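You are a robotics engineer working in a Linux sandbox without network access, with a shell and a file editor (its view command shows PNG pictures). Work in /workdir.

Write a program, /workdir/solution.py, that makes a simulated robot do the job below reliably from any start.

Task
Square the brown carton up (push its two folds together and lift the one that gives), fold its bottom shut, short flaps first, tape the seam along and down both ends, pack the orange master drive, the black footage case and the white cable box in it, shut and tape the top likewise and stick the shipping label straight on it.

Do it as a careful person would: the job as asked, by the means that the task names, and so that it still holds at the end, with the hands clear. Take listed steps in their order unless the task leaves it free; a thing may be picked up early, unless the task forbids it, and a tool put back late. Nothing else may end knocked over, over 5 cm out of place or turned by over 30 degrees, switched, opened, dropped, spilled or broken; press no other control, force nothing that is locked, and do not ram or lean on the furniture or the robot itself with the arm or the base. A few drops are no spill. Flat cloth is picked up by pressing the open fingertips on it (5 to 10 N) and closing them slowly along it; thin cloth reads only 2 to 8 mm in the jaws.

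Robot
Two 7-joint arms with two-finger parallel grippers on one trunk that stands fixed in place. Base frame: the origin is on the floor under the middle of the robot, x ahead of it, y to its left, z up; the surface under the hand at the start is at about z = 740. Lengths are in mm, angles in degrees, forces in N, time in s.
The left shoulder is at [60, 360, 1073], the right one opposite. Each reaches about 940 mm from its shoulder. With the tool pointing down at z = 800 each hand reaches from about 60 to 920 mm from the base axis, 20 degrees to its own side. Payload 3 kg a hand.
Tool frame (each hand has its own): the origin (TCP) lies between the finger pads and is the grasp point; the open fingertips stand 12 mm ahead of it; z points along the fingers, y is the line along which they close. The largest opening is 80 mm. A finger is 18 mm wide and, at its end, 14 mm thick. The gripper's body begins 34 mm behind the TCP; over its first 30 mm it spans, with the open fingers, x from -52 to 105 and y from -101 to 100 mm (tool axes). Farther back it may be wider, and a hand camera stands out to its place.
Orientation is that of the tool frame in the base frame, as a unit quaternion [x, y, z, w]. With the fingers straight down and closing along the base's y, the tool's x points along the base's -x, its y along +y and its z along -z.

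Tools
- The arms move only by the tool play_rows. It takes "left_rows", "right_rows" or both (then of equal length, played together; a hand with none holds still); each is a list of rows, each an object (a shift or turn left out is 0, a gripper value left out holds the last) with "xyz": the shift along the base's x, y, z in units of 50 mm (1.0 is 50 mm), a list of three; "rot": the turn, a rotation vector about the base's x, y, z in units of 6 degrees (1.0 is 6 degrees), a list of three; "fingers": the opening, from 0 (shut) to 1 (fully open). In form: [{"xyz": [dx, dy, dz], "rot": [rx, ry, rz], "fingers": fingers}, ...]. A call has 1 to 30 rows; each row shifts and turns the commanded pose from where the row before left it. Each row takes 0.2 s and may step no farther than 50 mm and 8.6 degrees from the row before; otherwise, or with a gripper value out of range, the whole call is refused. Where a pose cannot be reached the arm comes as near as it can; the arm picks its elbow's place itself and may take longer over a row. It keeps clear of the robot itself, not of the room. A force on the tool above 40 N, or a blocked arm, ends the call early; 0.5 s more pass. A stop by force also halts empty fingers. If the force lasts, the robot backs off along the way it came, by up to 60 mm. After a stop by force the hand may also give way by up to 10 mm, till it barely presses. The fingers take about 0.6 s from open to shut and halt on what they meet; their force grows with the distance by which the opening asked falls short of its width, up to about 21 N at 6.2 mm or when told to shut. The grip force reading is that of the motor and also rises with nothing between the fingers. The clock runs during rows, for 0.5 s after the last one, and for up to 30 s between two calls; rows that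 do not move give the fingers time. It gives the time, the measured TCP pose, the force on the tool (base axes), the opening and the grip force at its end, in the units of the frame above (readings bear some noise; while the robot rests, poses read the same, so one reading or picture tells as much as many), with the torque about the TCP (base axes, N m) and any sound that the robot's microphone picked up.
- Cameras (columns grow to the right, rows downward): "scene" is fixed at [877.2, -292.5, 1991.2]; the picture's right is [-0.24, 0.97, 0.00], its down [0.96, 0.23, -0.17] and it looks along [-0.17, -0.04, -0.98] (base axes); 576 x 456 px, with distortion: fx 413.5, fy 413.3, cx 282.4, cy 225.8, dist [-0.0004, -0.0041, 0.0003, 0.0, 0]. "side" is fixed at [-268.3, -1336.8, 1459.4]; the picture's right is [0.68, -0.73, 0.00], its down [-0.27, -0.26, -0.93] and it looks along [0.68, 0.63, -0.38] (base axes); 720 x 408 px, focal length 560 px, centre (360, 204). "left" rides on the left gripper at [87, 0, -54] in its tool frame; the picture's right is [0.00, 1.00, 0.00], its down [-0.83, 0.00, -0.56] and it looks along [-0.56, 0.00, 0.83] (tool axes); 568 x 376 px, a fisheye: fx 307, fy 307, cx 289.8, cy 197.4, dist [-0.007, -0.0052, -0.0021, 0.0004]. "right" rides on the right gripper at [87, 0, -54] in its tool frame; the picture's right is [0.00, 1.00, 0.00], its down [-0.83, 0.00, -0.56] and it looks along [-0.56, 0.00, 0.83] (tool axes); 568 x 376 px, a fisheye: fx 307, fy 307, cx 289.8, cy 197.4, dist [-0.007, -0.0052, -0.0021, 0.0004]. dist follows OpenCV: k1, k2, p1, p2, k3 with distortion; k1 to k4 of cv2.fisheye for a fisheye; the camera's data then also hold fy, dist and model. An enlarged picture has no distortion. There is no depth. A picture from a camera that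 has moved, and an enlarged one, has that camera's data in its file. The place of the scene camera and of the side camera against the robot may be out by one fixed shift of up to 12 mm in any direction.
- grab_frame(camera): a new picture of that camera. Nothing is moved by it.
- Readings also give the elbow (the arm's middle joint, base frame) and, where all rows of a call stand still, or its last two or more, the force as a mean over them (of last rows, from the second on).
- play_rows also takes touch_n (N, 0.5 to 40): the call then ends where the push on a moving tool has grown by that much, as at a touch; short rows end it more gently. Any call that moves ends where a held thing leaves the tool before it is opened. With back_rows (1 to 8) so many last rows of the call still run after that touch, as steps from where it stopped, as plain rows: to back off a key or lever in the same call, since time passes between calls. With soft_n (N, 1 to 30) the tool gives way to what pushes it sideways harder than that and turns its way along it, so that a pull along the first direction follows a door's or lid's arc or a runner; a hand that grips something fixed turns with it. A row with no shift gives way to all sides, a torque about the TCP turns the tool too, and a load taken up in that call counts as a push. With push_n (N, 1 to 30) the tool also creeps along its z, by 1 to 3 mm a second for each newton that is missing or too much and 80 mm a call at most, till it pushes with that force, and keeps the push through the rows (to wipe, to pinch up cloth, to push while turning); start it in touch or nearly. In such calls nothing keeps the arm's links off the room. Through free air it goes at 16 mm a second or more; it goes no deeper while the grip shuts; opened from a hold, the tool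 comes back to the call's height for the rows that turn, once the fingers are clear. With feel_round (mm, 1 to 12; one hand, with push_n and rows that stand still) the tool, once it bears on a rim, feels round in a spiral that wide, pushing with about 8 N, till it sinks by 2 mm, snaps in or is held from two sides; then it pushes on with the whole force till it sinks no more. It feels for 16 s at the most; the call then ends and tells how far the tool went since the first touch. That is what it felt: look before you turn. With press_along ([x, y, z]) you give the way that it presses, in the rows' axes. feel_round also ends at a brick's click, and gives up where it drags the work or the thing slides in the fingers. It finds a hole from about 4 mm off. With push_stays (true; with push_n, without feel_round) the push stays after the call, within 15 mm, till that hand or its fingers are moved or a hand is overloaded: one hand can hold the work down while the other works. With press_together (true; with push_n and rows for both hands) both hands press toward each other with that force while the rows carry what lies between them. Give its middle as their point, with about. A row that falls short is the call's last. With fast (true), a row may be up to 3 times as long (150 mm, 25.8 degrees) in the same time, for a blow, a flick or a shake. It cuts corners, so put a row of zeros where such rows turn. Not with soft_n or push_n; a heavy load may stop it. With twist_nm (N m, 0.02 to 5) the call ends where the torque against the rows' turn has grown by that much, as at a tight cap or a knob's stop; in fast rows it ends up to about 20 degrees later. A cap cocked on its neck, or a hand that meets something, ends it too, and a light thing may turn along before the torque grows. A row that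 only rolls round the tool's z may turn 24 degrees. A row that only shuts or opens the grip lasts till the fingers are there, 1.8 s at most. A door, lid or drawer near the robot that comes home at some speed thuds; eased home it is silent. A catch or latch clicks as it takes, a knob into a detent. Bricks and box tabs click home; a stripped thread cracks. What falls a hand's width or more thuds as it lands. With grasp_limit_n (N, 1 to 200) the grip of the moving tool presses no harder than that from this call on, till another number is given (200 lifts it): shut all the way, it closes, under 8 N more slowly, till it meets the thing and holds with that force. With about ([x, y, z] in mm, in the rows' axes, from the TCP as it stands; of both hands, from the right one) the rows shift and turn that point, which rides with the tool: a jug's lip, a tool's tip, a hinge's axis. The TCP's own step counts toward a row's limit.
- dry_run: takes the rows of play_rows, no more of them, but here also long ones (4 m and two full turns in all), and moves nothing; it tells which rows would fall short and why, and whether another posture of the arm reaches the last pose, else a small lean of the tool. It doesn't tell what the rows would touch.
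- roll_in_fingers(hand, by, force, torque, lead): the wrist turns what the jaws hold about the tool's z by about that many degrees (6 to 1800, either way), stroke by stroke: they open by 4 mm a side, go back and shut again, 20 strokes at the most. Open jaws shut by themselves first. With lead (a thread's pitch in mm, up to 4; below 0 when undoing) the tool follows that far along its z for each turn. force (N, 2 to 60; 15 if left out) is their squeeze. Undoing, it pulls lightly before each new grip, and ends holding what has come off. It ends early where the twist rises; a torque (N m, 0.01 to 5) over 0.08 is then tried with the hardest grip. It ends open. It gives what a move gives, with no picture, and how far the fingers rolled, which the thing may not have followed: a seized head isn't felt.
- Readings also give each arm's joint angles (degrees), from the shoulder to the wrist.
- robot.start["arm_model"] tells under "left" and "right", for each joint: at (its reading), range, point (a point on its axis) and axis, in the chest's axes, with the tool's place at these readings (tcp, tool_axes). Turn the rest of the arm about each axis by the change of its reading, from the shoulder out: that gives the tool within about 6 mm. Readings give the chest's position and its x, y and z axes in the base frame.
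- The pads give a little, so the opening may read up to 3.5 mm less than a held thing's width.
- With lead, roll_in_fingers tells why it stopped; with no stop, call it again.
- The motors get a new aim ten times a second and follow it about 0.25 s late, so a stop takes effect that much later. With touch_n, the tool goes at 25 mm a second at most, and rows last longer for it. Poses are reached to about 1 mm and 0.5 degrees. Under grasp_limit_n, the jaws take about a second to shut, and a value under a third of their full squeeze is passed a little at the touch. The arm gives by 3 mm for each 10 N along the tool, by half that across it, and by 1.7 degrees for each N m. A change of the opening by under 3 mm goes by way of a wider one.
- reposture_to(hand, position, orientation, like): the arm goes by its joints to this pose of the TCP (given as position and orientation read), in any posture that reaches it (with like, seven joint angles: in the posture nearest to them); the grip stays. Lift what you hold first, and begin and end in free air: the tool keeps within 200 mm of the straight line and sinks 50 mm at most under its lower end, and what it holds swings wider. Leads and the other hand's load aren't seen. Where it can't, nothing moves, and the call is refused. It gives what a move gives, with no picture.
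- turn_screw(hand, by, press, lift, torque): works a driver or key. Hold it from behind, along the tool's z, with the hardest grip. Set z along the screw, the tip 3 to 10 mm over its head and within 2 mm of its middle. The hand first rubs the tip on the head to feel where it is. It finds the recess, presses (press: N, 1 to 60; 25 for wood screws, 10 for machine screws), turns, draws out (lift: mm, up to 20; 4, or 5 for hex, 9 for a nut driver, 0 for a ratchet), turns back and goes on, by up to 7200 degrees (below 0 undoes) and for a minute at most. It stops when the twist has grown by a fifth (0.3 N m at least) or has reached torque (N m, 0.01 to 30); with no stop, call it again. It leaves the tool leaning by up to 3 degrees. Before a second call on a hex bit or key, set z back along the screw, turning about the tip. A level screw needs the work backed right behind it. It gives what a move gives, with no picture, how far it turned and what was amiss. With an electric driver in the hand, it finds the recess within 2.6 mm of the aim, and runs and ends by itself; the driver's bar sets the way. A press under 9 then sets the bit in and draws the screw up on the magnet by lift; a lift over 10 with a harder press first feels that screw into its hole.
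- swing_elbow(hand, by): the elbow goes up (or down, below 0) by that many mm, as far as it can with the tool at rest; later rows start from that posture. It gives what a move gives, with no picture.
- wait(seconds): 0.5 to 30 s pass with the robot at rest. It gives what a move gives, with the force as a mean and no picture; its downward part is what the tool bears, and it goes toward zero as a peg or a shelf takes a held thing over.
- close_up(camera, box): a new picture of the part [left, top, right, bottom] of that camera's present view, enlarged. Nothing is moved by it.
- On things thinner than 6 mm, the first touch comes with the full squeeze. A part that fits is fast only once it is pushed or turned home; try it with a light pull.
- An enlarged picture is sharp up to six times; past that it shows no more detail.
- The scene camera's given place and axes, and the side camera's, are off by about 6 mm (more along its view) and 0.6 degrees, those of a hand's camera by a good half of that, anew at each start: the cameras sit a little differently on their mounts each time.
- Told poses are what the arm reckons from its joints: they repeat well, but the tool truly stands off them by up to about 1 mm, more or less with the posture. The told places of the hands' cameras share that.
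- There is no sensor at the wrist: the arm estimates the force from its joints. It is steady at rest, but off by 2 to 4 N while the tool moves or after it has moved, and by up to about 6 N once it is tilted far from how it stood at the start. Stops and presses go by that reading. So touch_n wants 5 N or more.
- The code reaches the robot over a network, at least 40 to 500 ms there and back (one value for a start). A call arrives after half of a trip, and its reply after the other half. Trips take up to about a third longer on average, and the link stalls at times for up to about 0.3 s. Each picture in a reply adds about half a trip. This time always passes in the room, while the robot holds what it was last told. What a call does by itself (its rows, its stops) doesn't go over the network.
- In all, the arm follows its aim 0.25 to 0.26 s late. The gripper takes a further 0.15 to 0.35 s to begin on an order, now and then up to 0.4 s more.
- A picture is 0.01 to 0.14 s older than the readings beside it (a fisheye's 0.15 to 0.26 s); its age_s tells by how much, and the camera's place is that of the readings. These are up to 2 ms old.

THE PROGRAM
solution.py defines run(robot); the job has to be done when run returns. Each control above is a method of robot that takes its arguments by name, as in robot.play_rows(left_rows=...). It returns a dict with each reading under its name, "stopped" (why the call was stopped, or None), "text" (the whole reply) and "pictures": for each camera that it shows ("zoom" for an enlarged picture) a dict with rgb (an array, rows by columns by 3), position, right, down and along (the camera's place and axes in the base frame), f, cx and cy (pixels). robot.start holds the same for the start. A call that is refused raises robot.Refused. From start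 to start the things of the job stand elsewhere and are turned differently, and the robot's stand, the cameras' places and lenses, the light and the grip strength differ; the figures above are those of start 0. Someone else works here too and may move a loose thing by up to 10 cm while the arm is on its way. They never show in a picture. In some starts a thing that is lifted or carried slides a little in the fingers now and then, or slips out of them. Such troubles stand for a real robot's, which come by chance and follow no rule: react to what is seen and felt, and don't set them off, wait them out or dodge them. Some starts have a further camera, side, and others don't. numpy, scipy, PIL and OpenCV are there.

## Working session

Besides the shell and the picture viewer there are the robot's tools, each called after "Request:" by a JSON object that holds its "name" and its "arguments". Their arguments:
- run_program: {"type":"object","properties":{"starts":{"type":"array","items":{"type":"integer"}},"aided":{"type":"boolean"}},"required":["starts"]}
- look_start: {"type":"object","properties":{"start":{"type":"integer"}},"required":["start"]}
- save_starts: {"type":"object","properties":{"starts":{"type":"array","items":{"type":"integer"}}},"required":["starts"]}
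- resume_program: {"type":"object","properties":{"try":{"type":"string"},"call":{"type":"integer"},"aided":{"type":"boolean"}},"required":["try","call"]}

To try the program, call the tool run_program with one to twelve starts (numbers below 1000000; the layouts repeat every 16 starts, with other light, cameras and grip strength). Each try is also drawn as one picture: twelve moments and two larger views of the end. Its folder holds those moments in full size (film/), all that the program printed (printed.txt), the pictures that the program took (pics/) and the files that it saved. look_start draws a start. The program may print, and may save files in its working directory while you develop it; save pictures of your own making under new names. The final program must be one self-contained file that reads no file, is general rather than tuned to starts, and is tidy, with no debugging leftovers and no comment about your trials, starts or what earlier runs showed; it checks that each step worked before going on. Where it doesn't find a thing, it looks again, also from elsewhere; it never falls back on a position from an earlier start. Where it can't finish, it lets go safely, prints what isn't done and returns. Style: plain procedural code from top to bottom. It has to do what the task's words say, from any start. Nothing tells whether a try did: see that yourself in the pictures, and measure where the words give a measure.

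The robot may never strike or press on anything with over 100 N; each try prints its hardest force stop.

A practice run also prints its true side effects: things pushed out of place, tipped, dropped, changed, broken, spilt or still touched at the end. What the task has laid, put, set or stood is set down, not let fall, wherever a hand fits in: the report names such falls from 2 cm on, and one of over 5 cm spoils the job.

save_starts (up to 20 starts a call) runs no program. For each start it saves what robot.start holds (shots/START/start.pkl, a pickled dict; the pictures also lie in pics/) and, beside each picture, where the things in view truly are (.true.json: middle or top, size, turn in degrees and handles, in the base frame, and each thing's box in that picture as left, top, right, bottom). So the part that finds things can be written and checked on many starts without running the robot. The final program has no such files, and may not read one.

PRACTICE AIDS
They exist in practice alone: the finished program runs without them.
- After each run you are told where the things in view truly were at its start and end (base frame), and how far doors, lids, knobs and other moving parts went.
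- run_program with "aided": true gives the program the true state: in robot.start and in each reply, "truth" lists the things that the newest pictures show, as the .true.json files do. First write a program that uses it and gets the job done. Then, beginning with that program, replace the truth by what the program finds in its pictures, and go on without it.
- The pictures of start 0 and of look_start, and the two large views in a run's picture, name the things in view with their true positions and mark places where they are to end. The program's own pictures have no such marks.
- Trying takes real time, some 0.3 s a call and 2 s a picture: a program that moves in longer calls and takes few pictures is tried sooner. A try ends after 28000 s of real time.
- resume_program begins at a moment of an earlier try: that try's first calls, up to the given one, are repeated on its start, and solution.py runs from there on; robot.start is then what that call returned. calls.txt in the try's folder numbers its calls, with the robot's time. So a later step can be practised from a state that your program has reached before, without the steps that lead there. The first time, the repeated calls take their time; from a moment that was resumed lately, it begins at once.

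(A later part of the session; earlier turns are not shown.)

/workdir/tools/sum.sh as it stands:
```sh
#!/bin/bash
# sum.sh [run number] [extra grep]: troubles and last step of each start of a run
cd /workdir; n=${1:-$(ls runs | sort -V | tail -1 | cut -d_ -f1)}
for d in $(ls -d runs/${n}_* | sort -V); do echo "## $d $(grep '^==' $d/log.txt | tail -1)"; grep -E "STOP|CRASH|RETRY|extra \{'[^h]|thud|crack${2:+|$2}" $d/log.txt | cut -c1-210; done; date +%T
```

Request:
{"name": "run_program", "arguments": {"starts": [121,123,125,130,131,132,133,134,135,136,137,138], "aided": true}}

```text
start 121: the program ran to its end; ended at 1189 s after 565 calls; force stops 0; side effects: none; picture: runs/064_start121/film.png
truly, at the start (base frame, mm): brown carton middle [610.0, -265.0, 746.0], turned -51.0 degrees; orange master drive middle [420.0, -108.0, 755.0], turned 125.0 degrees; brown carton inside top [575.0, -293.0, 832.0], turned -51.0 degrees; black footage case middle [624.0, 120.0, 756.0], turned 117.0 degrees; white cable box middle [403.0, 155.0, 760.0], turned -160.0 degrees; shipping label middle [635.0, -10.0, 819.0], turned -90.0 degrees; brown carton front bottom flap middle [537.0, -325.0, 746.0], turned to 0.0 degrees (shut 90.0, open 0.0); brown carton left bottom flap middle [518.0, -295.0, 753.0], turned to 0.0 degrees (shut 90.0, open 0.0); green packing mat middle [545.0, -320.0, 742.0], turned -90.0 degrees; brown carton back bottom flap middle [645.0, -456.0, 756.0], turned to 0.0 degrees (shut 90.0, open 0.0); brown carton left wall middle [588.0, -238.0, 753.0], turned to 2.0 degrees (shut 90.0, open 0.0); label feeder middle [661.0, -10.0, 781.0], turned -90.0 degrees; brown carton right bottom flap middle [670.0, -481.0,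 749.0], turned to -0.0 degrees (shut 90.0, open 0.0); brown carton back wall middle [718.0, -397.0, 756.0], turned to 178.0 degrees (shut 90.0, open 0.0); red tape gun middle [554.0, -666.0, 773.0], turned 10.0 degrees; brown carton left top flap middle [657.0, -181.0, 753.0], turned to 0.0 degrees (shut 90.0, open 0.0)
truly, at the end (base frame, mm): brown carton middle [593.0, -382.0, 796.0], turned 180.0 degrees; orange master drive middle [594.0, -308.0, 758.0], turned 180.0 degrees; brown carton inside top [594.0, -295.0, 752.0], turned 180.0 degrees; black footage case middle [592.0, -308.0, 781.0], turned -1.0 degrees; white cable box middle [592.0, -308.0, 809.0], turned 180.0 degrees; shipping label middle [591.0, -252.0, 849.0], turned -90.0 degrees
truly, parts that move: brown carton front bottom flap turns from 90 (shut) to 0 (open) degrees: 0 at the start, -0.4 to 90.4 on the way, 90 at the end; brown carton left bottom flap turns from 90 (shut) to 0 (open) degrees: 0 at the start, 0 to 162.9 on the way, 89.7 at the end; brown carton back bottom flap turns from 90 (shut) to 0 (open) degrees: 0 at the start, 0 to 90.4 on the way, 90 at the end; brown carton left wall turns from 90 (shut) to 0 (open) degrees: 2 at the start, 2 to 134.3 on the way, 87.8 at the end; brown carton right bottom flap turns from 90 (shut) to 0 (open) degrees: -0 at the start, -0 to 163.1 on the way, 89.7 at the end; brown carton back wall turns from 90 (shut) to 0 (open) degrees: 178 at the start, 45.7 to 178 on the way, 92.2 at the end; brown carton left top flap turns from 90 (shut) to 0 (open) degrees: 0 at the start, 0 to 161.8 on the way, 91.6 at the end; brown carton front top flap turns from 90 (shut) to 0 (open) degrees: 0 at the start, -0.7 to 90.4 on the way, 90.2 at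 the end
Done: the carton is packed, taped and labelled.

start 123: the program ran to its end; ended at 1039 s after 477 calls; force stops 0; side effects: none; picture: runs/064_start123/film.png
truly, at the start (base frame, mm): brown carton middle [530.0, -219.0, 746.0], turned -90.0 degrees; orange master drive middle [420.0, 216.0, 751.0], turned -93.0 degrees; brown carton inside top [486.0, -219.0, 832.0], turned -90.0 degrees; black footage case middle [410.0, 25.0, 756.0], turned 140.0 degrees; white cable box middle [531.0, 87.0, 760.0], turned 120.0 degrees; shipping label middle [636.0, 5.0, 819.0], turned -90.0 degrees; label feeder middle [662.0, 5.0, 781.0], turned -90.0 degrees; green packing mat middle [545.0, -304.0, 742.0], turned -90.0 degrees; brown carton back wall middle [530.0, -389.0, 756.0], turned to 178.0 degrees (shut 90.0, open 0.0); brown carton back top flap middle [624.0, -390.0, 756.0], turned to 0.0 degrees (shut 90.0, open 0.0); brown carton front top flap middle [624.0, -220.0, 746.0], turned to 0.0 degrees (shut 90.0, open 0.0); brown carton left wall middle [531.0, -184.0, 753.0], turned to 2.0 degrees (shut 90.0, open 0.0); brown carton left top flap middle [620.0, -185.0, 753.0], turned to 0.0 degrees (shut 90.0, open 0.0); brown carton right wall middle [530.0, -424.0, 749.0], turned to 2.0 degrees (shut 90.0, open 0.0); brown carton right top flap middle [619.0, -425.0, 749.0], turned to -0.0 degrees (shut 90.0, open 0.0); brown carton back bottom flap middle [436.0, -389.0, 756.0], turned to 0.0 degrees (shut 90.0, open 0.0)
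truly, at the end (base frame, mm): brown carton middle [592.0, -368.0, 796.0], turned 180.0 degrees; orange master drive middle [590.0, -293.0, 758.0], turned 180.0 degrees; brown carton inside top [592.0, -281.0, 752.0], turned 180.0 degrees; black footage case middle [590.0, -295.0, 781.0], turned -180.0 degrees; white cable box middle [589.0, -295.0, 809.0], turned -180.0 degrees; shipping label middle [592.0, -238.0, 849.0], turned -90.0 degrees
truly, parts that move: brown carton back wall turns from 90 (shut) to 0 (open) degrees: 178 at the start, 47 to 178 on the way, 92.2 at the end; brown carton back top flap turns from 90 (shut) to 0 (open) degrees: 0 at the start, 0 to 90.3 on the way, 90.1 at the end; brown carton front top flap turns from 90 (shut) to 0 (open) degrees: 0 at the start, -0.6 to 90.4 on the way, 90.2 at the end; brown carton left wall turns from 90 (shut) to 0 (open) degrees: 2 at the start, 2 to 133 on the way, 87.8 at the end; brown carton left top flap turns from 90 (shut) to 0 (open) degrees: 0 at the start, 0 to 164.3 on the way, 92.7 at the end; brown carton right wall turns from 90 (shut) to 0 (open) degrees: 2 at the start, 2 to 133 on the way, 87.8 at the end; brown carton right top flap turns from 90 (shut) to 0 (open) degrees: -0 at the start, -0 to 165.1 on the way, 92.5 at the end; brown carton back bottom flap turns from 90 (shut) to 0 (open) degrees: 0 at the start, 0 to 90.3 on the way, 90 at the end
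Done: the carton is packed, taped and labelled.

start 125: the program ran to its end; ended at 1274 s after 500 calls; force stops 0; side effects: none; picture: runs/064_start125/film.png
truly, at the start (base frame, mm): brown carton middle [507.0, -236.0, 746.0], turned -9.0 degrees; orange master drive middle [400.0, 0.0, 755.0], turned -88.0 degrees; brown carton inside top [500.0, -280.0, 832.0], turned -9.0 degrees; black footage case middle [496.0, 297.0, 752.0], turned -4.0 degrees; white cable box middle [540.0, 184.0, 760.0], turned -118.0 degrees; shipping label middle [585.0, 40.0, 819.0], turned -90.0 degrees; brown carton left wall middle [472.0, -230.0, 753.0], turned to 2.0 degrees (shut 90.0, open 0.0); brown carton left bottom flap middle [458.0, -319.0, 753.0], turned to 0.0 degrees (shut 90.0, open 0.0); green packing mat middle [495.0, -270.0, 742.0], turned -90.0 degrees; brown carton front bottom flap middle [492.0, -329.0, 746.0], turned to 0.0 degrees (shut 90.0, open 0.0); label feeder middle [611.0, 40.0, 781.0], turned -90.0 degrees; brown carton left top flap middle [486.0, -142.0, 753.0], turned to 0.0 degrees (shut 90.0, open 0.0); brown carton front top flap middle [521.0, -143.0, 746.0], turned to 0.0 degrees (shut 90.0, open 0.0); brown carton back wall middle [674.0, -262.0, 756.0], turned to 178.0 degrees (shut 90.0, open 0.0); brown carton back bottom flap middle [660.0, -355.0, 756.0], turned to 0.0 degrees (shut 90.0, open 0.0); brown carton back top flap middle [689.0, -169.0, 756.0], turned to 0.0 degrees (shut 90.0, open 0.0)
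truly, at the end (base frame, mm): brown carton middle [553.0, -366.0, 796.0], turned 179.0 degrees; orange master drive middle [552.0, -291.0, 758.0], turned 180.0 degrees; brown carton inside top [554.0, -280.0, 752.0], turned 179.0 degrees; black footage case middle [551.0, -292.0, 781.0], turned 0.0 degrees; white cable box middle [551.0, -290.0, 809.0], turned -180.0 degrees; shipping label middle [552.0, -237.0, 849.0], turned -90.0 degrees
truly, parts that move: brown carton left wall turns from 90 (shut) to 0 (open) degrees: 2 at the start, 2 to 133.1 on the way, 87.8 at the end; brown carton left bottom flap turns from 90 (shut) to 0 (open) degrees: 0 at the start, 0 to 165.6 on the way, 89.7 at the end; brown carton front bottom flap turns from 90 (shut) to 0 (open) degrees: 0 at the start, -0.1 to 90.4 on the way, 90 at the end; brown carton left top flap turns from 90 (shut) to 0 (open) degrees: 0 at the start, 0 to 164.9 on the way, 92.2 at the end; brown carton front top flap turns from 90 (shut) to 0 (open) degrees: 0 at the start, -0.5 to 90.4 on the way, 90.1 at the end; brown carton back wall turns from 90 (shut) to 0 (open) degrees: 178 at the start, 46.9 to 178 on the way, 92.2 at the end; brown carton back bottom flap turns from 90 (shut) to 0 (open) degrees: 0 at the start, 0 to 90.4 on the way, 90 at the end; brown carton back top flap turns from 90 (shut) to 0 (open) degrees: 0 at the start, 0 to 90.3 on the way, 90.1 at the end
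Done: the carton is packed, taped and labelled.

start 130: the program ran to its end; ended at 1047 s after 447 calls; force stops 0; side effects: none; picture: runs/064_start130/film.png
truly, at the start (base frame, mm): brown carton middle [580.0, -185.0, 746.0], turned -90.0 degrees; orange master drive middle [479.0, 10.0, 755.0], turned -115.0 degrees; brown carton inside top [535.0, -185.0, 832.0], turned -90.0 degrees; black footage case middle [448.0, 135.0, 756.0], turned 100.0 degrees; white cable box middle [568.0, 217.0, 759.0], turned 79.0 degrees; shipping label middle [685.0, 40.0, 819.0], turned -90.0 degrees; brown carton back bottom flap middle [486.0, -355.0, 756.0], turned to 0.0 degrees (shut 90.0, open 0.0); label feeder middle [711.0, 40.0, 781.0], turned -90.0 degrees; brown carton front bottom flap middle [486.0, -185.0, 746.0], turned to 0.0 degrees (shut 90.0, open 0.0); brown carton back wall middle [580.0, -355.0, 756.0], turned to 178.0 degrees (shut 90.0, open 0.0); brown carton left bottom flap middle [490.0, -150.0, 753.0], turned to 0.0 degrees (shut 90.0, open 0.0); green packing mat middle [595.0, -270.0, 742.0], turned -90.0 degrees; brown carton right bottom flap middle [490.0, -390.0, 749.0], turned to -0.0 degrees (shut 90.0, open 0.0); brown carton left wall middle [580.0, -150.0, 753.0], turned to 2.0 degrees (shut 90.0, open 0.0); brown carton right wall middle [580.0, -390.0, 749.0], turned to 2.0 degrees (shut 90.0, open 0.0); brown carton back top flap middle [674.0, -355.0, 756.0], turned to 0.0 degrees (shut 90.0, open 0.0)
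truly, at the end (base frame, mm): brown carton middle [594.0, -363.0, 796.0], turned -158.0 degrees; orange master drive middle [564.0, -295.0, 758.0], turned -158.0 degrees; brown carton inside top [562.0, -283.0, 752.0], turned -158.0 degrees; black footage case middle [565.0, -294.0, 781.0], turned 21.0 degrees; white cable box middle [564.0, -295.0, 809.0], turned 21.0 degrees; shipping label middle [544.0, -245.0, 849.0], turned -68.0 degrees
truly, parts that move: brown carton back bottom flap turns from 90 (shut) to 0 (open) degrees: 0 at the start, 0 to 90.4 on the way, 90 at the end; brown carton front bottom flap turns from 90 (shut) to 0 (open) degrees: 0 at the start, 0 to 90.4 on the way, 90 at the end; brown carton back wall turns from 90 (shut) to 0 (open) degrees: 178 at the start, 46.7 to 178 on the way, 92.2 at the end; brown carton left bottom flap turns from 90 (shut) to 0 (open) degrees: 0 at the start, 0 to 164.2 on the way, 89.7 at the end; brown carton right bottom flap turns from 90 (shut) to 0 (open) degrees: -0 at the start, -0 to 162.8 on the way, 89.7 at the end; brown carton left wall turns from 90 (shut) to 0 (open) degrees: 2 at the start, 2 to 133.3 on the way, 87.8 at the end; brown carton right wall turns from 90 (shut) to 0 (open) degrees: 2 at the start, 2 to 133.3 on the way, 87.8 at the end; brown carton back top flap turns from 90 (shut) to 0 (open) degrees: 0 at the start, -0.1 to 90.3 on the way, 90.1 at the end
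Done: the carton is packed, taped and labelled.

start 131: the program ran to its end; ended at 1185 s after 498 calls; force stops 0; side effects: none; picture: runs/064_start131/film.png
truly, at the start (base frame, mm): brown carton middle [492.0, -159.0, 746.0], turned -11.0 degrees; orange master drive middle [450.0, 100.0, 755.0], turned -88.0 degrees; brown carton inside top [484.0, -203.0, 832.0], turned -11.0 degrees; black footage case middle [576.0, 404.0, 752.0], turned 28.0 degrees; white cable box middle [407.0, 177.0, 760.0], turned -81.0 degrees; shipping label middle [635.0, 140.0, 819.0], turned -90.0 degrees; brown carton back bottom flap middle [642.0, -283.0, 756.0], turned to 0.0 degrees (shut 90.0, open 0.0); brown carton front bottom flap middle [475.0, -251.0, 746.0], turned to 0.0 degrees (shut 90.0, open 0.0); green packing mat middle [545.0, -170.0, 742.0], turned -90.0 degrees; brown carton back wall middle [659.0, -190.0, 756.0], turned to 178.0 degrees (shut 90.0, open 0.0); brown carton left bottom flap middle [441.0, -241.0, 753.0], turned to 0.0 degrees (shut 90.0, open 0.0); brown carton right bottom flap middle [677.0, -285.0, 749.0], turned to -0.0 degrees (shut 90.0, open 0.0); brown carton left wall middle [458.0, -152.0, 753.0], turned to 2.0 degrees (shut 90.0, open 0.0); brown carton back top flap middle [677.0, -98.0, 756.0], turned to 0.0 degrees (shut 90.0, open 0.0); brown carton front top flap middle [510.0, -67.0, 746.0], turned to 0.0 degrees (shut 90.0, open 0.0); brown carton left top flap middle [474.0, -64.0, 753.0], turned to 0.0 degrees (shut 90.0, open 0.0)
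truly, at the end (base frame, mm): brown carton middle [595.0, -367.0, 796.0], turned 180.0 degrees; orange master drive middle [593.0, -293.0, 758.0], turned 180.0 degrees; brown carton inside top [595.0, -281.0, 752.0], turned 180.0 degrees; black footage case middle [593.0, -291.0, 781.0], turned -1.0 degrees; white cable box middle [593.0, -293.0, 809.0], turned 180.0 degrees; shipping label middle [591.0, -239.0, 849.0], turned -90.0 degrees
truly, parts that move: brown carton back bottom flap turns from 90 (shut) to 0 (open) degrees: 0 at the start, 0 to 90.3 on the way, 90 at the end; brown carton front bottom flap turns from 90 (shut) to 0 (open) degrees: 0 at the start, -0.3 to 90.3 on the way, 90 at the end; brown carton back wall turns from 90 (shut) to 0 (open) degrees: 178 at the start, 47.4 to 178 on the way, 92.2 at the end; brown carton left bottom flap turns from 90 (shut) to 0 (open) degrees: 0 at the start, 0 to 164.4 on the way, 89.7 at the end; brown carton right bottom flap turns from 90 (shut) to 0 (open) degrees: -0 at the start, -0.1 to 162.4 on the way, 89.7 at the end; brown carton left wall turns from 90 (shut) to 0 (open) degrees: 2 at the start, 2 to 132.6 on the way, 87.8 at the end; brown carton back top flap turns from 90 (shut) to 0 (open) degrees: 0 at the start, 0 to 90.4 on the way, 90.1 at the end; brown carton front top flap turns from 90 (shut) to 0 (open) degrees: 0 at the start, -0.5 to 90.4 on the way, 90.2 at the end
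Done: the carton is packed, taped and labelled.

start 132: the program ran to its end; ended at 1080 s after 477 calls; force stops 0; side effects: none; picture: runs/064_start132/film.png
truly, at the start (base frame, mm): brown carton middle [656.0, -181.0, 746.0], turned -90.0 degrees; orange master drive middle [583.0, 24.0, 755.0], turned 96.0 degrees; brown carton inside top [611.0, -181.0, 832.0], turned -90.0 degrees; black footage case middle [567.0, 122.0, 756.0], turned -46.0 degrees; white cable box middle [644.0, 314.0, 758.0], turned 171.0 degrees; shipping label middle [785.0, 90.0, 819.0], turned -90.0 degrees; brown carton front bottom flap middle [562.0, -181.0, 746.0], turned to 0.0 degrees (shut 90.0, open 0.0); brown carton left bottom flap middle [566.0, -146.0, 753.0], turned to 0.0 degrees (shut 90.0, open 0.0); brown carton back bottom flap middle [562.0, -351.0, 756.0], turned to 0.0 degrees (shut 90.0, open 0.0); brown carton right bottom flap middle [566.0, -386.0, 749.0], turned to -0.0 degrees (shut 90.0, open 0.0); brown carton left wall middle [656.0, -146.0, 753.0], turned to 2.0 degrees (shut 90.0, open 0.0); brown carton back wall middle [656.0, -351.0, 756.0], turned to 178.0 degrees (shut 90.0, open 0.0); label feeder middle [811.0, 90.0, 781.0], turned -90.0 degrees; green packing mat middle [695.0, -220.0, 742.0], turned -90.0 degrees; brown carton right wall middle [656.0, -386.0, 749.0], turned to 2.0 degrees (shut 90.0, open 0.0); brown carton left top flap middle [746.0, -146.0, 753.0], turned to 0.0 degrees (shut 90.0, open 0.0)
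truly, at the end (base frame, mm): brown carton middle [628.0, -346.0, 796.0], turned -170.0 degrees; orange master drive middle [611.0, -273.0, 758.0], turned 11.0 degrees; brown carton inside top [612.0, -261.0, 752.0], turned -170.0 degrees; black footage case middle [611.0, -276.0, 781.0], turned 11.0 degrees; white cable box middle [611.0, -275.0, 809.0], turned -169.0 degrees; shipping label middle [601.0, -219.0, 849.0], turned -79.0 degrees
truly, parts that move: brown carton front bottom flap turns from 90 (shut) to 0 (open) degrees: 0 at the start, -0.3 to 90.3 on the way, 90 at the end; brown carton left bottom flap turns from 90 (shut) to 0 (open) degrees: 0 at the start, 0 to 162.3 on the way, 89.7 at the end; brown carton back bottom flap turns from 90 (shut) to 0 (open) degrees: 0 at the start, 0 to 90.3 on the way, 90 at the end; brown carton right bottom flap turns from 90 (shut) to 0 (open) degrees: -0 at the start, -0 to 162.9 on the way, 89.7 at the end; brown carton left wall turns from 90 (shut) to 0 (open) degrees: 2 at the start, 2 to 132.8 on the way, 87.8 at the end; brown carton back wall turns from 90 (shut) to 0 (open) degrees: 178 at the start, 47.2 to 178 on the way, 92.2 at the end; brown carton right wall turns from 90 (shut) to 0 (open) degrees: 2 at the start, 2 to 132.8 on the way, 87.8 at the end; brown carton left top flap turns from 90 (shut) to 0 (open) degrees: 0 at the start, 0 to 162.3 on the way, 91.3 at the end
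Done: the carton is packed, taped and labelled.

start 133: the program ran to its end; ended at 1039 s after 463 calls; force stops 0; side effects: none; picture: runs/064_start133/film.png
truly, at the start (base frame, mm): brown carton middle [530.0, -135.0, 746.0], turned -90.0 degrees; orange master drive middle [577.0, 264.0, 755.0], turned 50.0 degrees; brown carton inside top [485.0, -135.0, 832.0], turned -90.0 degrees; black footage case middle [445.0, 135.0, 756.0], turned -93.0 degrees; white cable box middle [432.0, 239.0, 760.0], turned -86.0 degrees; shipping label middle [635.0, 90.0, 819.0], turned -90.0 degrees; green packing mat middle [545.0, -220.0, 742.0], turned -90.0 degrees; brown carton back wall middle [530.0, -305.0, 756.0], turned to 178.0 degrees (shut 90.0, open 0.0); brown carton left wall middle [530.0, -100.0, 753.0], turned to 2.0 degrees (shut 90.0, open 0.0); brown carton front bottom flap middle [436.0, -135.0, 746.0], turned to 0.0 degrees (shut 90.0, open 0.0); brown carton back bottom flap middle [436.0, -305.0, 756.0], turned to 0.0 degrees (shut 90.0, open 0.0); brown carton left bottom flap middle [440.0, -100.0, 753.0], turned to 0.0 degrees (shut 90.0, open 0.0); brown carton front top flap middle [624.0, -135.0, 746.0], turned to 0.0 degrees (shut 90.0, open 0.0); brown carton back top flap middle [624.0, -305.0, 756.0], turned to 0.0 degrees (shut 90.0, open 0.0); brown carton right wall middle [530.0, -340.0, 749.0], turned to 2.0 degrees (shut 90.0, open 0.0); brown carton left top flap middle [620.0, -100.0, 753.0], turned to 0.0 degrees (shut 90.0, open 0.0)
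truly, at the end (base frame, mm): brown carton middle [594.0, -367.0, 796.0], turned 180.0 degrees; orange master drive middle [593.0, -295.0, 758.0], turned -1.0 degrees; brown carton inside top [594.0, -280.0, 752.0], turned 180.0 degrees; black footage case middle [593.0, -294.0, 781.0], turned 180.0 degrees; white cable box middle [592.0, -295.0, 809.0], turned 180.0 degrees; shipping label middle [595.0, -236.0, 849.0], turned -91.0 degrees
truly, parts that move: brown carton back wall turns from 90 (shut) to 0 (open) degrees: 178 at the start, 46.4 to 178 on the way, 92.2 at the end; brown carton left wall turns from 90 (shut) to 0 (open) degrees: 2 at the start, 2 to 133.6 on the way, 87.8 at the end; brown carton front bottom flap turns from 90 (shut) to 0 (open) degrees: 0 at the start, -0.4 to 90.3 on the way, 90 at the end; brown carton back bottom flap turns from 90 (shut) to 0 (open) degrees: 0 at the start, 0 to 90.3 on the way, 90 at the end; brown carton left bottom flap turns from 90 (shut) to 0 (open) degrees: 0 at the start, 0 to 162.2 on the way, 89.7 at the end; brown carton front top flap turns from 90 (shut) to 0 (open) degrees: 0 at the start, -0.7 to 90.3 on the way, 90.1 at the end; brown carton back top flap turns from 90 (shut) to 0 (open) degrees: 0 at the start, 0 to 90.3 on the way, 90.1 at the end; brown carton right wall turns from 90 (shut) to 0 (open) degrees: 2 at the start, 2 to 133.6 on the way, 87.8 at the end
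Done: the carton is packed, taped and labelled.

start 134: the program ran to its end; ended at 1204 s after 496 calls; force stops 0; side effects: none; picture: runs/064_start134/film.png
truly, at the start (base frame, mm): brown carton middle [622.0, -134.0, 746.0], turned -91.0 degrees; orange master drive middle [555.0, 32.0, 755.0], turned 92.0 degrees; brown carton inside top [577.0, -134.0, 832.0], turned -91.0 degrees; black footage case middle [680.0, 229.0, 756.0], turned 10.0 degrees; white cable box middle [571.0, 170.0, 760.0], turned 35.0 degrees; shipping label middle [730.0, 89.0, 819.0], turned -91.0 degrees; brown carton back wall middle [620.0, -304.0, 756.0], turned to 178.0 degrees (shut 90.0, open 0.0); brown carton back bottom flap middle [526.0, -303.0, 756.0], turned to 0.0 degrees (shut 90.0, open 0.0); brown carton right wall middle [619.0, -339.0, 749.0], turned to 2.0 degrees (shut 90.0, open 0.0); brown carton right bottom flap middle [529.0, -338.0, 749.0], turned to -0.0 degrees (shut 90.0, open 0.0); green packing mat middle [636.0, -219.0, 742.0], turned -91.0 degrees; brown carton back top flap middle [714.0, -305.0, 756.0], turned to 0.0 degrees (shut 90.0, open 0.0); brown carton right top flap middle [709.0, -340.0, 749.0], turned to -0.0 degrees (shut 90.0, open 0.0); label feeder middle [756.0, 89.0, 781.0], turned -91.0 degrees; brown carton front bottom flap middle [528.0, -133.0, 746.0], turned to 0.0 degrees (shut 90.0, open 0.0); brown carton left wall middle [622.0, -99.0, 753.0], turned to 2.0 degrees (shut 90.0, open 0.0)
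truly, at the end (base frame, mm): brown carton middle [615.0, -354.0, 796.0], turned -165.0 degrees; orange master drive middle [596.0, -282.0, 758.0], turned 15.0 degrees; brown carton inside top [593.0, -270.0, 752.0], turned -165.0 degrees; black footage case middle [597.0, -280.0, 781.0], turned 14.0 degrees; white cable box middle [596.0, -281.0, 809.0], turned 14.0 degrees; shipping label middle [577.0, -229.0, 849.0], turned -75.0 degrees
truly, parts that move: brown carton back wall turns from 90 (shut) to 0 (open) degrees: 178 at the start, 47.1 to 178 on the way, 92.2 at the end; brown carton back bottom flap turns from 90 (shut) to 0 (open) degrees: 0 at the start, 0 to 90.4 on the way, 90 at the end; brown carton right wall turns from 90 (shut) to 0 (open) degrees: 2 at the start, 2 to 132.9 on the way, 87.8 at the end; brown carton right bottom flap turns from 90 (shut) to 0 (open) degrees: -0 at the start, -0 to 164.6 on the way, 89.7 at the end; brown carton back top flap turns from 90 (shut) to 0 (open) degrees: 0 at the start, 0 to 90.3 on the way, 90.1 at the end; brown carton right top flap turns from 90 (shut) to 0 (open) degrees: -0 at the start, -0 to 163.9 on the way, 92 at the end; brown carton front bottom flap turns from 90 (shut) to 0 (open) degrees: 0 at the start, -0.2 to 90.4 on the way, 90 at the end; brown carton left wall turns from 90 (shut) to 0 (open) degrees: 2 at the start, 2 to 132.9 on the way, 87.8 at the end
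Done: the carton is packed, taped and labelled.

start 135: the program ran to its end; ended at 1156 s after 501 calls; force stops 0; side effects: none; picture: runs/064_start135/film.png
truly, at the start (base frame, mm): brown carton middle [530.0, -235.0, 746.0], turned -90.0 degrees; orange master drive middle [450.0, -50.0, 755.0], turned -88.0 degrees; brown carton inside top [485.0, -235.0, 832.0], turned -90.0 degrees; black footage case middle [477.0, 217.0, 752.0], turned -116.0 degrees; white cable box middle [441.0, 42.0, 760.0], turned -112.0 degrees; shipping label middle [635.0, -10.0, 819.0], turned -90.0 degrees; brown carton back bottom flap middle [436.0, -405.0, 756.0], turned to 0.0 degrees (shut 90.0, open 0.0); brown carton front bottom flap middle [436.0, -235.0, 746.0], turned to 0.0 degrees (shut 90.0, open 0.0); brown carton right bottom flap middle [440.0, -440.0, 749.0], turned to -0.0 degrees (shut 90.0, open 0.0); brown carton left bottom flap middle [440.0, -200.0, 753.0], turned to 0.0 degrees (shut 90.0, open 0.0); brown carton back wall middle [530.0, -405.0, 756.0], turned to 178.0 degrees (shut 90.0, open 0.0); green packing mat middle [545.0, -320.0, 742.0], turned -90.0 degrees; brown carton right wall middle [530.0, -440.0, 749.0], turned to 2.0 degrees (shut 90.0, open 0.0); brown carton left wall middle [530.0, -200.0, 753.0], turned to 2.0 degrees (shut 90.0, open 0.0); brown carton back top flap middle [624.0, -405.0, 756.0], turned to 0.0 degrees (shut 90.0, open 0.0); brown carton front top flap middle [624.0, -235.0, 746.0], turned to 0.0 degrees (shut 90.0, open 0.0)
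truly, at the end (base frame, mm): brown carton middle [592.0, -382.0, 796.0], turned 179.0 degrees; orange master drive middle [591.0, -306.0, 758.0], turned 178.0 degrees; brown carton inside top [593.0, -295.0, 752.0], turned 179.0 degrees; black footage case middle [592.0, -306.0, 781.0], turned 180.0 degrees; white cable box middle [591.0, -306.0, 809.0], turned 179.0 degrees; shipping label middle [591.0, -252.0, 849.0], turned -91.0 degrees
truly, parts that move: brown carton back bottom flap turns from 90 (shut) to 0 (open) degrees: 0 at the start, 0 to 90.3 on the way, 90 at the end; brown carton front bottom flap turns from 90 (shut) to 0 (open) degrees: 0 at the start, -0.2 to 90.4 on the way, 90 at the end; brown carton right bottom flap turns from 90 (shut) to 0 (open) degrees: -0 at the start, -0 to 164.6 on the way, 89.7 at the end; brown carton left bottom flap turns from 90 (shut) to 0 (open) degrees: 0 at the start, 0 to 162 on the way, 89.7 at the end; brown carton back wall turns from 90 (shut) to 0 (open) degrees: 178 at the start, 46.9 to 178 on the way, 92.2 at the end; brown carton right wall turns from 90 (shut) to 0 (open) degrees: 2 at the start, 2 to 133.1 on the way, 87.8 at the end; brown carton left wall turns from 90 (shut) to 0 (open) degrees: 2 at the start, 2 to 133.1 on the way, 87.8 at the end; brown carton back top flap turns from 90 (shut) to 0 (open) degrees: 0 at the start, -0.1 to 90.3 on the way, 90.1 at the end
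Done: the carton is packed, taped and labelled.

start 136: the program ran to its end; ended at 1300 s after 538 calls; force stops 0; side effects: none; picture: runs/064_start136/film.png
truly, at the start (base frame, mm): brown carton middle [580.0, -85.0, 746.0], turned -90.0 degrees; orange master drive middle [551.0, 86.0, 755.0], turned -73.0 degrees; brown carton inside top [535.0, -85.0, 832.0], turned -90.0 degrees; black footage case middle [429.0, 150.0, 756.0], turned 177.0 degrees; white cable box middle [518.0, 364.0, 758.0], turned -146.0 degrees; shipping label middle [685.0, 140.0, 819.0], turned -90.0 degrees; brown carton back wall middle [580.0, -255.0, 756.0], turned to 178.0 degrees (shut 90.0, open 0.0); brown carton back top flap middle [674.0, -255.0, 756.0], turned to 0.0 degrees (shut 90.0, open 0.0); brown carton right wall middle [580.0, -290.0, 749.0], turned to 2.0 degrees (shut 90.0, open 0.0); green packing mat middle [595.0, -170.0, 742.0], turned -90.0 degrees; brown carton right top flap middle [670.0, -290.0, 749.0], turned to -0.0 degrees (shut 90.0, open 0.0); brown carton back bottom flap middle [486.0, -255.0, 756.0], turned to 0.0 degrees (shut 90.0, open 0.0); label feeder middle [711.0, 140.0, 781.0], turned -90.0 degrees; brown carton right bottom flap middle [490.0, -290.0, 749.0], turned to -0.0 degrees (shut 90.0, open 0.0); brown carton front top flap middle [674.0, -85.0, 746.0], turned to 0.0 degrees (shut 90.0, open 0.0); brown carton left wall middle [580.0, -50.0, 753.0], turned to 2.0 degrees (shut 90.0, open 0.0)
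truly, at the end (base frame, mm): brown carton middle [596.0, -362.0, 796.0], turned -158.0 degrees; orange master drive middle [564.0, -295.0, 758.0], turned -158.0 degrees; brown carton inside top [564.0, -282.0, 752.0], turned -158.0 degrees; white cable box middle [565.0, -295.0, 809.0], turned -159.0 degrees; shipping label middle [545.0, -243.0, 849.0], turned -69.0 degrees
truly, parts that move: brown carton back wall turns from 90 (shut) to 0 (open) degrees: 178 at the start, 47.5 to 178 on the way, 92.2 at the end; brown carton back top flap turns from 90 (shut) to 0 (open) degrees: 0 at the start, 0 to 90.3 on the way, 90.1 at the end; brown carton right wall turns from 90 (shut) to 0 (open) degrees: 2 at the start, 2 to 132.5 on the way, 87.8 at the end; brown carton right top flap turns from 90 (shut) to 0 (open) degrees: -0 at the start, -0 to 162.5 on the way, 91.7 at the end; brown carton back bottom flap turns from 90 (shut) to 0 (open) degrees: 0 at the start, 0 to 90.3 on the way, 90 at the end; brown carton right bottom flap turns from 90 (shut) to 0 (open) degrees: -0 at the start, -0 to 162.5 on the way, 89.7 at the end; brown carton front top flap turns from 90 (shut) to 0 (open) degrees: 0 at the start, -0.5 to 90.4 on the way, 90.1 at the end; brown carton left wall turns from 90 (shut) to 0 (open) degrees: 2 at the start, 2 to 132.5 on the way, 87.8 at the end
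An attempt to tape the top failed: stopped in row 12 (right hand): the held thing left the tool; the commanded pose is now the measured one
An attempt to tape the top failed: stopped (right hand): the held thing left the tool; the commanded pose is now the measured one
Done: the carton is packed, taped and labelled.

start 137: the program ran to its end; ended at 1294 s after 559 calls; force stops 0; side effects: none; picture: runs/064_start137/film.png
truly, at the start (base frame, mm): brown carton middle [610.0, -265.0, 746.0], turned -51.0 degrees; orange master drive middle [420.0, -108.0, 755.0], turned 125.0 degrees; brown carton inside top [575.0, -293.0, 832.0], turned -51.0 degrees; black footage case middle [624.0, 120.0, 756.0], turned 117.0 degrees; white cable box middle [403.0, 155.0, 760.0], turned -160.0 degrees; shipping label middle [635.0, -10.0, 819.0], turned -90.0 degrees; brown carton left bottom flap middle [518.0, -295.0, 753.0], turned to 0.0 degrees (shut 90.0, open 0.0); brown carton front bottom flap middle [537.0, -325.0, 746.0], turned to 0.0 degrees (shut 90.0, open 0.0); green packing mat middle [545.0, -320.0, 742.0], turned -90.0 degrees; brown carton left wall middle [588.0, -238.0, 753.0], turned to 2.0 degrees (shut 90.0, open 0.0); brown carton back bottom flap middle [645.0, -456.0, 756.0], turned to 0.0 degrees (shut 90.0, open 0.0); brown carton back wall middle [718.0, -397.0, 756.0], turned to 178.0 degrees (shut 90.0, open 0.0); brown carton right bottom flap middle [670.0, -481.0, 749.0], turned to -0.0 degrees (shut 90.0, open 0.0); brown carton left top flap middle [657.0, -181.0, 753.0], turned to 0.0 degrees (shut 90.0, open 0.0); label feeder middle [661.0, -10.0, 781.0], turned -90.0 degrees; brown carton front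 top flap middle [683.0, -206.0, 746.0], turned to 0.0 degrees (shut 90.0, open 0.0)
truly, at the end (base frame, mm): brown carton middle [593.0, -381.0, 796.0], turned 180.0 degrees; orange master drive middle [594.0, -307.0, 758.0], turned 180.0 degrees; brown carton inside top [593.0, -294.0, 752.0], turned 180.0 degrees; black footage case middle [595.0, -306.0, 781.0], turned -1.0 degrees; white cable box middle [595.0, -308.0, 809.0], turned 180.0 degrees; shipping label middle [591.0, -251.0, 849.0], turned -90.0 degrees
truly, parts that move: brown carton left bottom flap turns from 90 (shut) to 0 (open) degrees: 0 at the start, 0 to 162.2 on the way, 89.7 at the end; brown carton front bottom flap turns from 90 (shut) to 0 (open) degrees: 0 at the start, -0.2 to 90.3 on the way, 90 at the end; brown carton left wall turns from 90 (shut) to 0 (open) degrees: 2 at the start, 2 to 133.3 on the way, 87.8 at the end; brown carton back bottom flap turns from 90 (shut) to 0 (open) degrees: 0 at the start, 0 to 90.3 on the way, 90 at the end; brown carton back wall turns from 90 (shut) to 0 (open) degrees: 178 at the start, 46.7 to 178 on the way, 92.2 at the end; brown carton right bottom flap turns from 90 (shut) to 0 (open) degrees: -0 at the start, -0.1 to 164.9 on the way, 89.7 at the end; brown carton left top flap turns from 90 (shut) to 0 (open) degrees: 0 at the start, 0 to 164.3 on the way, 92.5 at the end; brown carton front top flap turns from 90 (shut) to 0 (open) degrees: 0 at the start, -0.2 to 90.4 on the way, 90.2 at the end
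Done: the carton is packed, taped and labelled.

start 138: the program ran to its end; ended at 1253 s after 510 calls; force stops 0; side effects: none; picture: runs/064_start138/film.png
truly, at the start (base frame, mm): brown carton middle [573.0, -72.0, 746.0], turned -90.0 degrees; orange master drive middle [648.0, 309.0, 755.0], turned -77.0 degrees; brown carton inside top [529.0, -72.0, 832.0], turned -90.0 degrees; black footage case middle [522.0, 104.0, 756.0], turned -113.0 degrees; white cable box middle [448.0, 305.0, 760.0], turned -24.0 degrees; shipping label middle [680.0, 152.0, 819.0], turned -90.0 degrees; brown carton back top flap middle [666.0, -242.0, 756.0], turned to 0.0 degrees (shut 90.0, open 0.0); brown carton back wall middle [572.0, -242.0, 756.0], turned to 178.0 degrees (shut 90.0, open 0.0); green packing mat middle [588.0, -157.0, 742.0], turned -90.0 degrees; brown carton right wall middle [572.0, -277.0, 749.0], turned to 2.0 degrees (shut 90.0, open 0.0); brown carton front top flap middle [667.0, -73.0, 746.0], turned to 0.0 degrees (shut 90.0, open 0.0); label feeder middle [706.0, 152.0, 781.0], turned -90.0 degrees; brown carton left top flap middle [663.0, -37.0, 753.0], turned to 0.0 degrees (shut 90.0, open 0.0); brown carton back bottom flap middle [478.0, -241.0, 756.0], turned to 0.0 degrees (shut 90.0, open 0.0); brown carton left wall middle [573.0, -37.0, 753.0], turned to 2.0 degrees (shut 90.0, open 0.0); brown carton right bottom flap middle [482.0, -276.0, 749.0], turned to -0.0 degrees (shut 90.0, open 0.0)
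truly, at the end (base frame, mm): brown carton middle [590.0, -366.0, 796.0], turned -158.0 degrees; brown carton inside top [558.0, -286.0, 752.0], turned -158.0 degrees; white cable box middle [563.0, -299.0, 809.0], turned 22.0 degrees; shipping label middle [680.0, 152.0, 819.0], turned -90.0 degrees
truly, parts that move: brown carton back top flap turns from 90 (shut) to 0 (open) degrees: 0 at the start, 0 to 90.3 on the way, 90 at the end; brown carton back wall turns from 90 (shut) to 0 (open) degrees: 178 at the start, 47.2 to 178 on the way, 92.2 at the end; brown carton right wall turns from 90 (shut) to 0 (open) degrees: 2 at the start, 2 to 132.8 on the way, 87.8 at the end; brown carton front top flap turns from 90 (shut) to 0 (open) degrees: 0 at the start, -0.6 to 90.4 on the way, 90.2 at the end; brown carton left top flap turns from 90 (shut) to 0 (open) degrees: 0 at the start, 0 to 162.5 on the way, 91.8 at the end; brown carton back bottom flap turns from 90 (shut) to 0 (open) degrees: 0 at the start, 0 to 90.4 on the way, 89.9 at the end; brown carton left wall turns from 90 (shut) to 0 (open) degrees: 2 at the start, 2 to 132.8 on the way, 87.8 at the end; brown carton right bottom flap turns from 90 (shut) to 0 (open) degrees: -0 at the start, -0 to 162.3 on the way, 89.7 at the end
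An attempt to tape the top failed: stopped in row 1 (right hand): the held thing left the tool; the commanded pose is now the measured one
An attempt to tape the top failed: the hand met something on its way to the tape gun
An attempt to tape the top failed: the hand met something on its way to the tape gun
An attempt to tape the top failed: the hand met something on its way to the tape gun
An attempt to tape the top failed: the hand met something on its way to the tape gun
An attempt to tape the top failed: the hand met something on its way to the tape gun
Not done: tape the top; stick the label on
```

```bash
cd /workdir; cp -r src src_064; tools/sum.sh 064 "LOOK|LOW|FLIP" | grep -v "'row 1'}\|STOP stopped in row 1 " | cut -c1-190 | head -60; sed -n '/^== 10/,$p' runs/064_start138/log.txt | head -24 | cut -c1-200; python3 tools/guns.py 064_start138 064_start136 2>&1 | cut -c1-150
```

```text
## runs/064_start121 == 11 stick the label on [call 502] t=1058.9 real=1471
   [104] FLIP left q-164,85,126,134,-60,112,53 at 150,739,1120
   [480] FLIP left q-79,26,114,140,-17,30,-23 at 485,48,1056
## runs/064_start123 == 11 stick the label on [call 414] t=904.6 real=1235
   [45] FLIP left q-164,86,126,134,-60,112,53 at 150,739,1119
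   [392] FLIP left q-81,25,115,141,-15,29,-24 at 484,47,1057
## runs/064_start125 == 11 stick the label on [call 437] t=1119.2 real=1450
   [82] FLIP left q-164,86,126,134,-60,112,53 at 151,740,1119
   [415] FLIP left q-78,32,117,145,-31,30,-7 at 431,23,1056
## runs/064_start130 == 11 stick the label on [call 400] t=946.4 real=1245
   [45] FLIP left q-164,86,126,134,-60,112,53 at 150,741,1119
   [321] FLIP right q-164,86,127,134,-60,112,53 at 149,-739,1121
   [378] FLIP left q-74,24,104,135,-12,31,-32 at 533,72,1056
## runs/064_start131 == 11 stick the label on [call 435] t=1039.5 real=1437
   [73] FLIP left q-60,44,92,146,-24,14,-42 at 452,5,1010
   [351] FLIP right q-86,-12,105,141,19,37,77 at 515,-215,913
   [355] FLIP right q-111,16,108,136,-20,51,-10 at 542,-390,993
   [413] FLIP left q-82,25,116,141,-16,29,-24 at 482,49,1056
## runs/064_start132 == 11 stick the label on [call 430] t=977.3 real=1383
   [44] FLIP left q-164,85,126,134,-60,112,53 at 151,740,1120
   [346] FLIP right q-164,86,126,134,-60,112,53 at 150,-740,1120
   [403] FLIP left q-60,33,88,122,-17,42,-46 at 595,102,1056
## runs/064_start133 == 11 stick the label on [call 400] t=901.6 real=1206
   [38] FLIP left q-47,42,86,138,-22,14,-42 at 463,-44,1009
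   [378] FLIP left q-82,25,116,141,-15,29,-24 at 483,49,1056
## runs/064_start134 == 11 stick the label on [call 449] t=1097.6 real=1516
   [63] FLIP left q-164,86,126,134,-60,112,53 at 150,740,1120
   [365] FLIP right q-164,86,126,134,-60,112,53 at 149,-740,1120
   [422] FLIP left q-66,27,94,128,-11,37,-44 at 569,90,1056
## runs/064_start135 == 11 stick the label on [call 438] t=1014.5 real=1338
   [45] FLIP left q-164,85,126,134,-60,112,53 at 151,739,1120
   [416] FLIP left q-82,25,116,141,-16,29,-24 at 484,51,1057
## runs/064_start136 == 11 stick the label on [call 491] t=1195.0 real=1657
   [55] FLIP left q-53,45,86,136,-18,20,-51 at 506,5,1009
   [333] FLIP right q-86,-11,105,142,18,37,77 at 513,-220,913
   [373] extra {'heard': 'thud'}
   [373] STOP stopped in row 12 (right hand): the held thing left the tool; the commanded pose is now the measured one
RETRY [373] Unfinished('stopped in row 12 (right hand): the held thing left the tool; the commanded pose is now the measured one') require:117 < move:186 < go:194 < roller:1237 < run_tape:12
   [435] FLIP left q-75,24,105,135,-13,31,-32 at 531,73,1057
   [436] STOP stopped (right hand): the held thing left the tool; the commanded pose is now the measured one
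RETRY [436] Unfinished('stopped (right hand): the held thing left the tool; the commanded pose is now the measured one') require:117 < reposture:214 < put_back:277 < run_tape:1295 < tape_sea
   [459] FLIP right q-112,39,89,123,7,56,-183 at 570,-544,1058
## runs/064_start137 == 11 stick the label on [call 496] t=1146.8 real=1583
   [104] FLIP left q-164,86,126,134,-60,112,53 at 149,739,1120
   [474] FLIP left q-81,25,115,141,-15,29,-24 at 484,49,1056
## runs/064_start138 == 10 tape the top [call 374] t=896.6 real=1104
   [55] FLIP left q-57,45,89,138,-16,21,-54 at 500,19,1009
   [349] FLIP right q-87,-13,107,140,20,38,76 at 516,-205,913
RETRY [410] Unfinished('stopped in row 1 (right hand): the held thing left the tool; the commanded pose is now the measured one') require:117 < move:186 < go:194 < shift:198 < run_tape:1293 
   [429] FLIP right q88,-53,-114,142,13,1,-205 at 578,-486,843
RETRY [442] Unfinished('the hand met something on its way to the tape gun') require:117 < feel_down_to:1109 < fetch_gun:1148 < ready_gun:1200 < tape_seam:1324 < succeeds:1648
RETRY [457] Unfinished('the hand met something on its way to the tape gun') require:117 < feel_down_to:1109 < fetch_gun:1148 < ready_gun:1200 < tape_seam:1324 < succeeds:1648
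RETRY [472] Unfinished('the hand met something on its way to the tape gun') require:117 < feel_down_to:1109 < fetch_gun:1148 < ready_gun:1200 < tape_seam:1324 < succeeds:1648
RETRY [487] Unfinished('the hand met something on its way to the tape gun') require:117 < feel_down_to:1109 < fetch_gun:1148 < ready_gun:1200 < tape_seam:1324 < succeeds:1648
RETRY [502] Unfinished('the hand met something on its way to the tape gun') require:117 < feel_down_to:1109 < fetch_gun:1148 < ready_gun:1200 < tape_seam:1324 < succeeds:1648
02:49:19
== 10 tape the top [call 374] t=896.6 real=1104
[375] carton 555.0,-289.1,21.6,-1.7 c0.27,0.27 yaw -158.0 or:-1,-13,758/0 bl:2,-11,781/0 wh:1,-14,809/-1 
[376] gun 0/0:562,-529,11 c0.26 0/0:439,-550,189 c0.14 
[381] held |l 486,-314,863 d-0,-2,7 F1,0,13 o75 q56,52,5,77,-43,37,77 bb90 bt90 fb90 ft90 lb90 lt92 rb90 rt92 rw88 
[387] grasp |r 574,-525,768 F-1,1,2 o22 bb90 bt90 fb90 ft90 lt92 rb90 rt92 rw88 
[391] pressed 7 |l 485,-314,863 d-1,-2,7 F-2,0,13 o76 q56,52,5,77,-43,37,77 |r 711,-232,978 d2,2,-1 e1.8 F6,3,-6 o22 q-24,58,26,71,55,103,58 bb90 bt90 fb90 ft90 lt92 rb90 rt92 rw88 rip1
[394] free |r 610,-272,1021 d0,1,-2 F1,2,-5 o22 bb90 bt90 fb90 ft90 lt92 rb90 rt92 rw88 rip3
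[396] mid |r 570,-286,1033 d0,2,3 e0.9 F3,4,6 o22 bb90 bt90 fb90 ft90 lt92 rb90 rt92 rw88 rip6
[398] side |l 527,-218,864 d-0,1,7 F-2,1,14 o76 q20,48,33,97,-36,19,2 |r 570,-287,1033 d-0,2,3 F2,2,6 o22 q-39,31,29,108,54,105,31 bb90 bt90 ft90 lb90 lt92 rt92 rip7
[400] top reach 168.0 |r 448,-335,1033 d1,2,3 F2,2,5 o22 q-47,15,25,128,49,112,20 bb90 bt90 ft90 lb90 lt92 rt92 rip12
[402] near |l 528,-219,864 d1,-0,7 F-2,1,14 o76 q20,48,33,97,-36,19,2 |r 262,-408,846 d-0,3,1 F1,2,-6 o22 q-63,32,19,143,21,92,-88 bb90 bt90 ft90 lb90 lt92 rt92 rip12
[403] down 5 35 rip |r 268,-405,844 d5,6,1 F-3,-1,-5 o22 bb90 bt90 ft90 lb90 lt92 rt92 rip13
[404] down 5 35 rip, rip |r 268,-404,809 d6,6,1 F-4,-2,-3 o22 bb90 bt90 ft90 lb90 lt92 rt92 rip15
heard rrrrrrrrrrrrrrr
[406] cut 45 wall -14.3 |r 344,-378,948 e1.2 F-3,-0,-6 o22 bb90 bt90 ft90 lb90 lt92 rt92 
   [407] extra {'heard': 'snap'}
[407] cut 38 wall -14.3 |r 362,-372,959 e1.6 F-6,-3,-2 o22 bb90 bt90 ft90 lb90 lt92 rt92 
rips 0 snaps 1
   [410] STOP stopped in row 1 (right hand): the held thing left the tool; the commanded pose is now the measured one
RETRY [410] Unfinished('stopped in row 1 (right hand): the held thing left the tool; the commanded pose is now the measured one') require:117 < move:186 < go:194 < shift:198 < run_tape:1293 < tape_sea
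[410] then |l 529,-219,864 F-1,0,2 o76 q20,48,33,97,-36,19,2 |r 576,-517,1047 F0,1,-1 q-45,46,15,77,46,131,47 bb90 bt90 ft90 lb90 lt92 rb90 rt92 
   [408-415] SHIFTED red tape gun by 228,-145,-150 to 580,-524,793 yaw -146.0 tilt 90
[420] carton 554.9,-289.3,21.8,-2.1 c0.25,0.24 yaw -158.0 or:0,-13,758/0 bl:3,-12,781/0 wh:2,-14,809/-1 
[421] gun -90/-15:616,-495,220 c0.33 -90/21:616,-503,214 c0.33 -90/3:623,-494,217 c0.31 
[064_start138 22 was 0/0:560,-528,10] gun 0/0:561,-528,10 c0.26 -90/3:565,-514,11 c0.21 -90/-15:573,-508,7 c0.21 
[064_start138 39 was 0/0:560,-528,10] gun 0/0:560,-528,10 c0.26 -90/3:565,-514,11 c0.21 -90/-15:573,-508,7 c0.21 
[064_start138 132 was 0/0:560,-528,10] gun 0/0:560,-528,10 c0.25 -90/3:565,-514,11 c0.21 -90/-15:573,-508,7 c0.20 
[064_start138 376 was 0/0:562,-529,11] gun 0/0:561,-529,11 c0.26 -90/3:566,-515,11 c0.21 -90/21:560,-521,15 c0.20 
[064_start138 421 was -90/-15:616,-495,220] gun -90/-15:616,-495,220 c0.33 -90/21:616,-504,214 c0.33 -90/3:623,-494,217 c0.31 
[064_start138 438 was 0/0:511,-465,-26] gun 0/0:511,-465,-26 c0.26 -90/21:513,-456,-21 c0.20 -90/3:519,-453,-25 c0.19 
[064_start138 453 was 0/0:511,-465,-26] gun 0/0:511,-465,-26 c0.26 -90/21:513,-456,-21 c0.19 -90/3:519,-453,-25 c0.19 
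[064_start138 468 was 0/0:511,-465,-26] gun 0/0:511,-465,-26 c0.26 -90/21:513,-456,-21 c0.20 -90/3:519,-453,-25 c0.19 
[064_start138 483 was 0/0:511,-465,-26] gun 0/0:511,-465,-26 c0.26 -90/21:513,-456,-21 c0.20 -90/3:519,-453,-25 c0.19 
[064_start138 498 was 0/0:511,-465,-26] gun 0/0:511,-465,-26 c0.26 -90/21:513,-456,-21 c0.20 -90/3:519,-453,-25 c0.19 
[064_start136 384 was 0/0:524,-500,-3] gun 0/0:524,-500,-3 c0.34 -90/21:516,-487,5 c0.24 -90/3:514,-478,-2 c0.23 
[064_start136 400 was 0/0:577,-549,12] gun 0/0:577,-549,12 c0.34 -90/21:566,-535,23 c0.25 -90/3:562,-525,14 c0.25 
[064_start136 447 was -90/21:627,-491,209] gun -90/21:627,-491,209 c0.35 -90/3:618,-483,218 c0.27 180/0:636,-503,224 c0.26 
[064_start136 464 was 0/0:505,-482,-39] gun 0/0:505,-482,-39 c0.33 90/7:507,-480,-34 c0.21 -90/-15:486,-453,-43 c0.19 
[064_start136 480 was 0/0:576,-549,12] gun 0/0:576,-549,12 c0.34 -90/21:566,-535,23 c0.25 -90/3:562,-525,14 c0.25 
```

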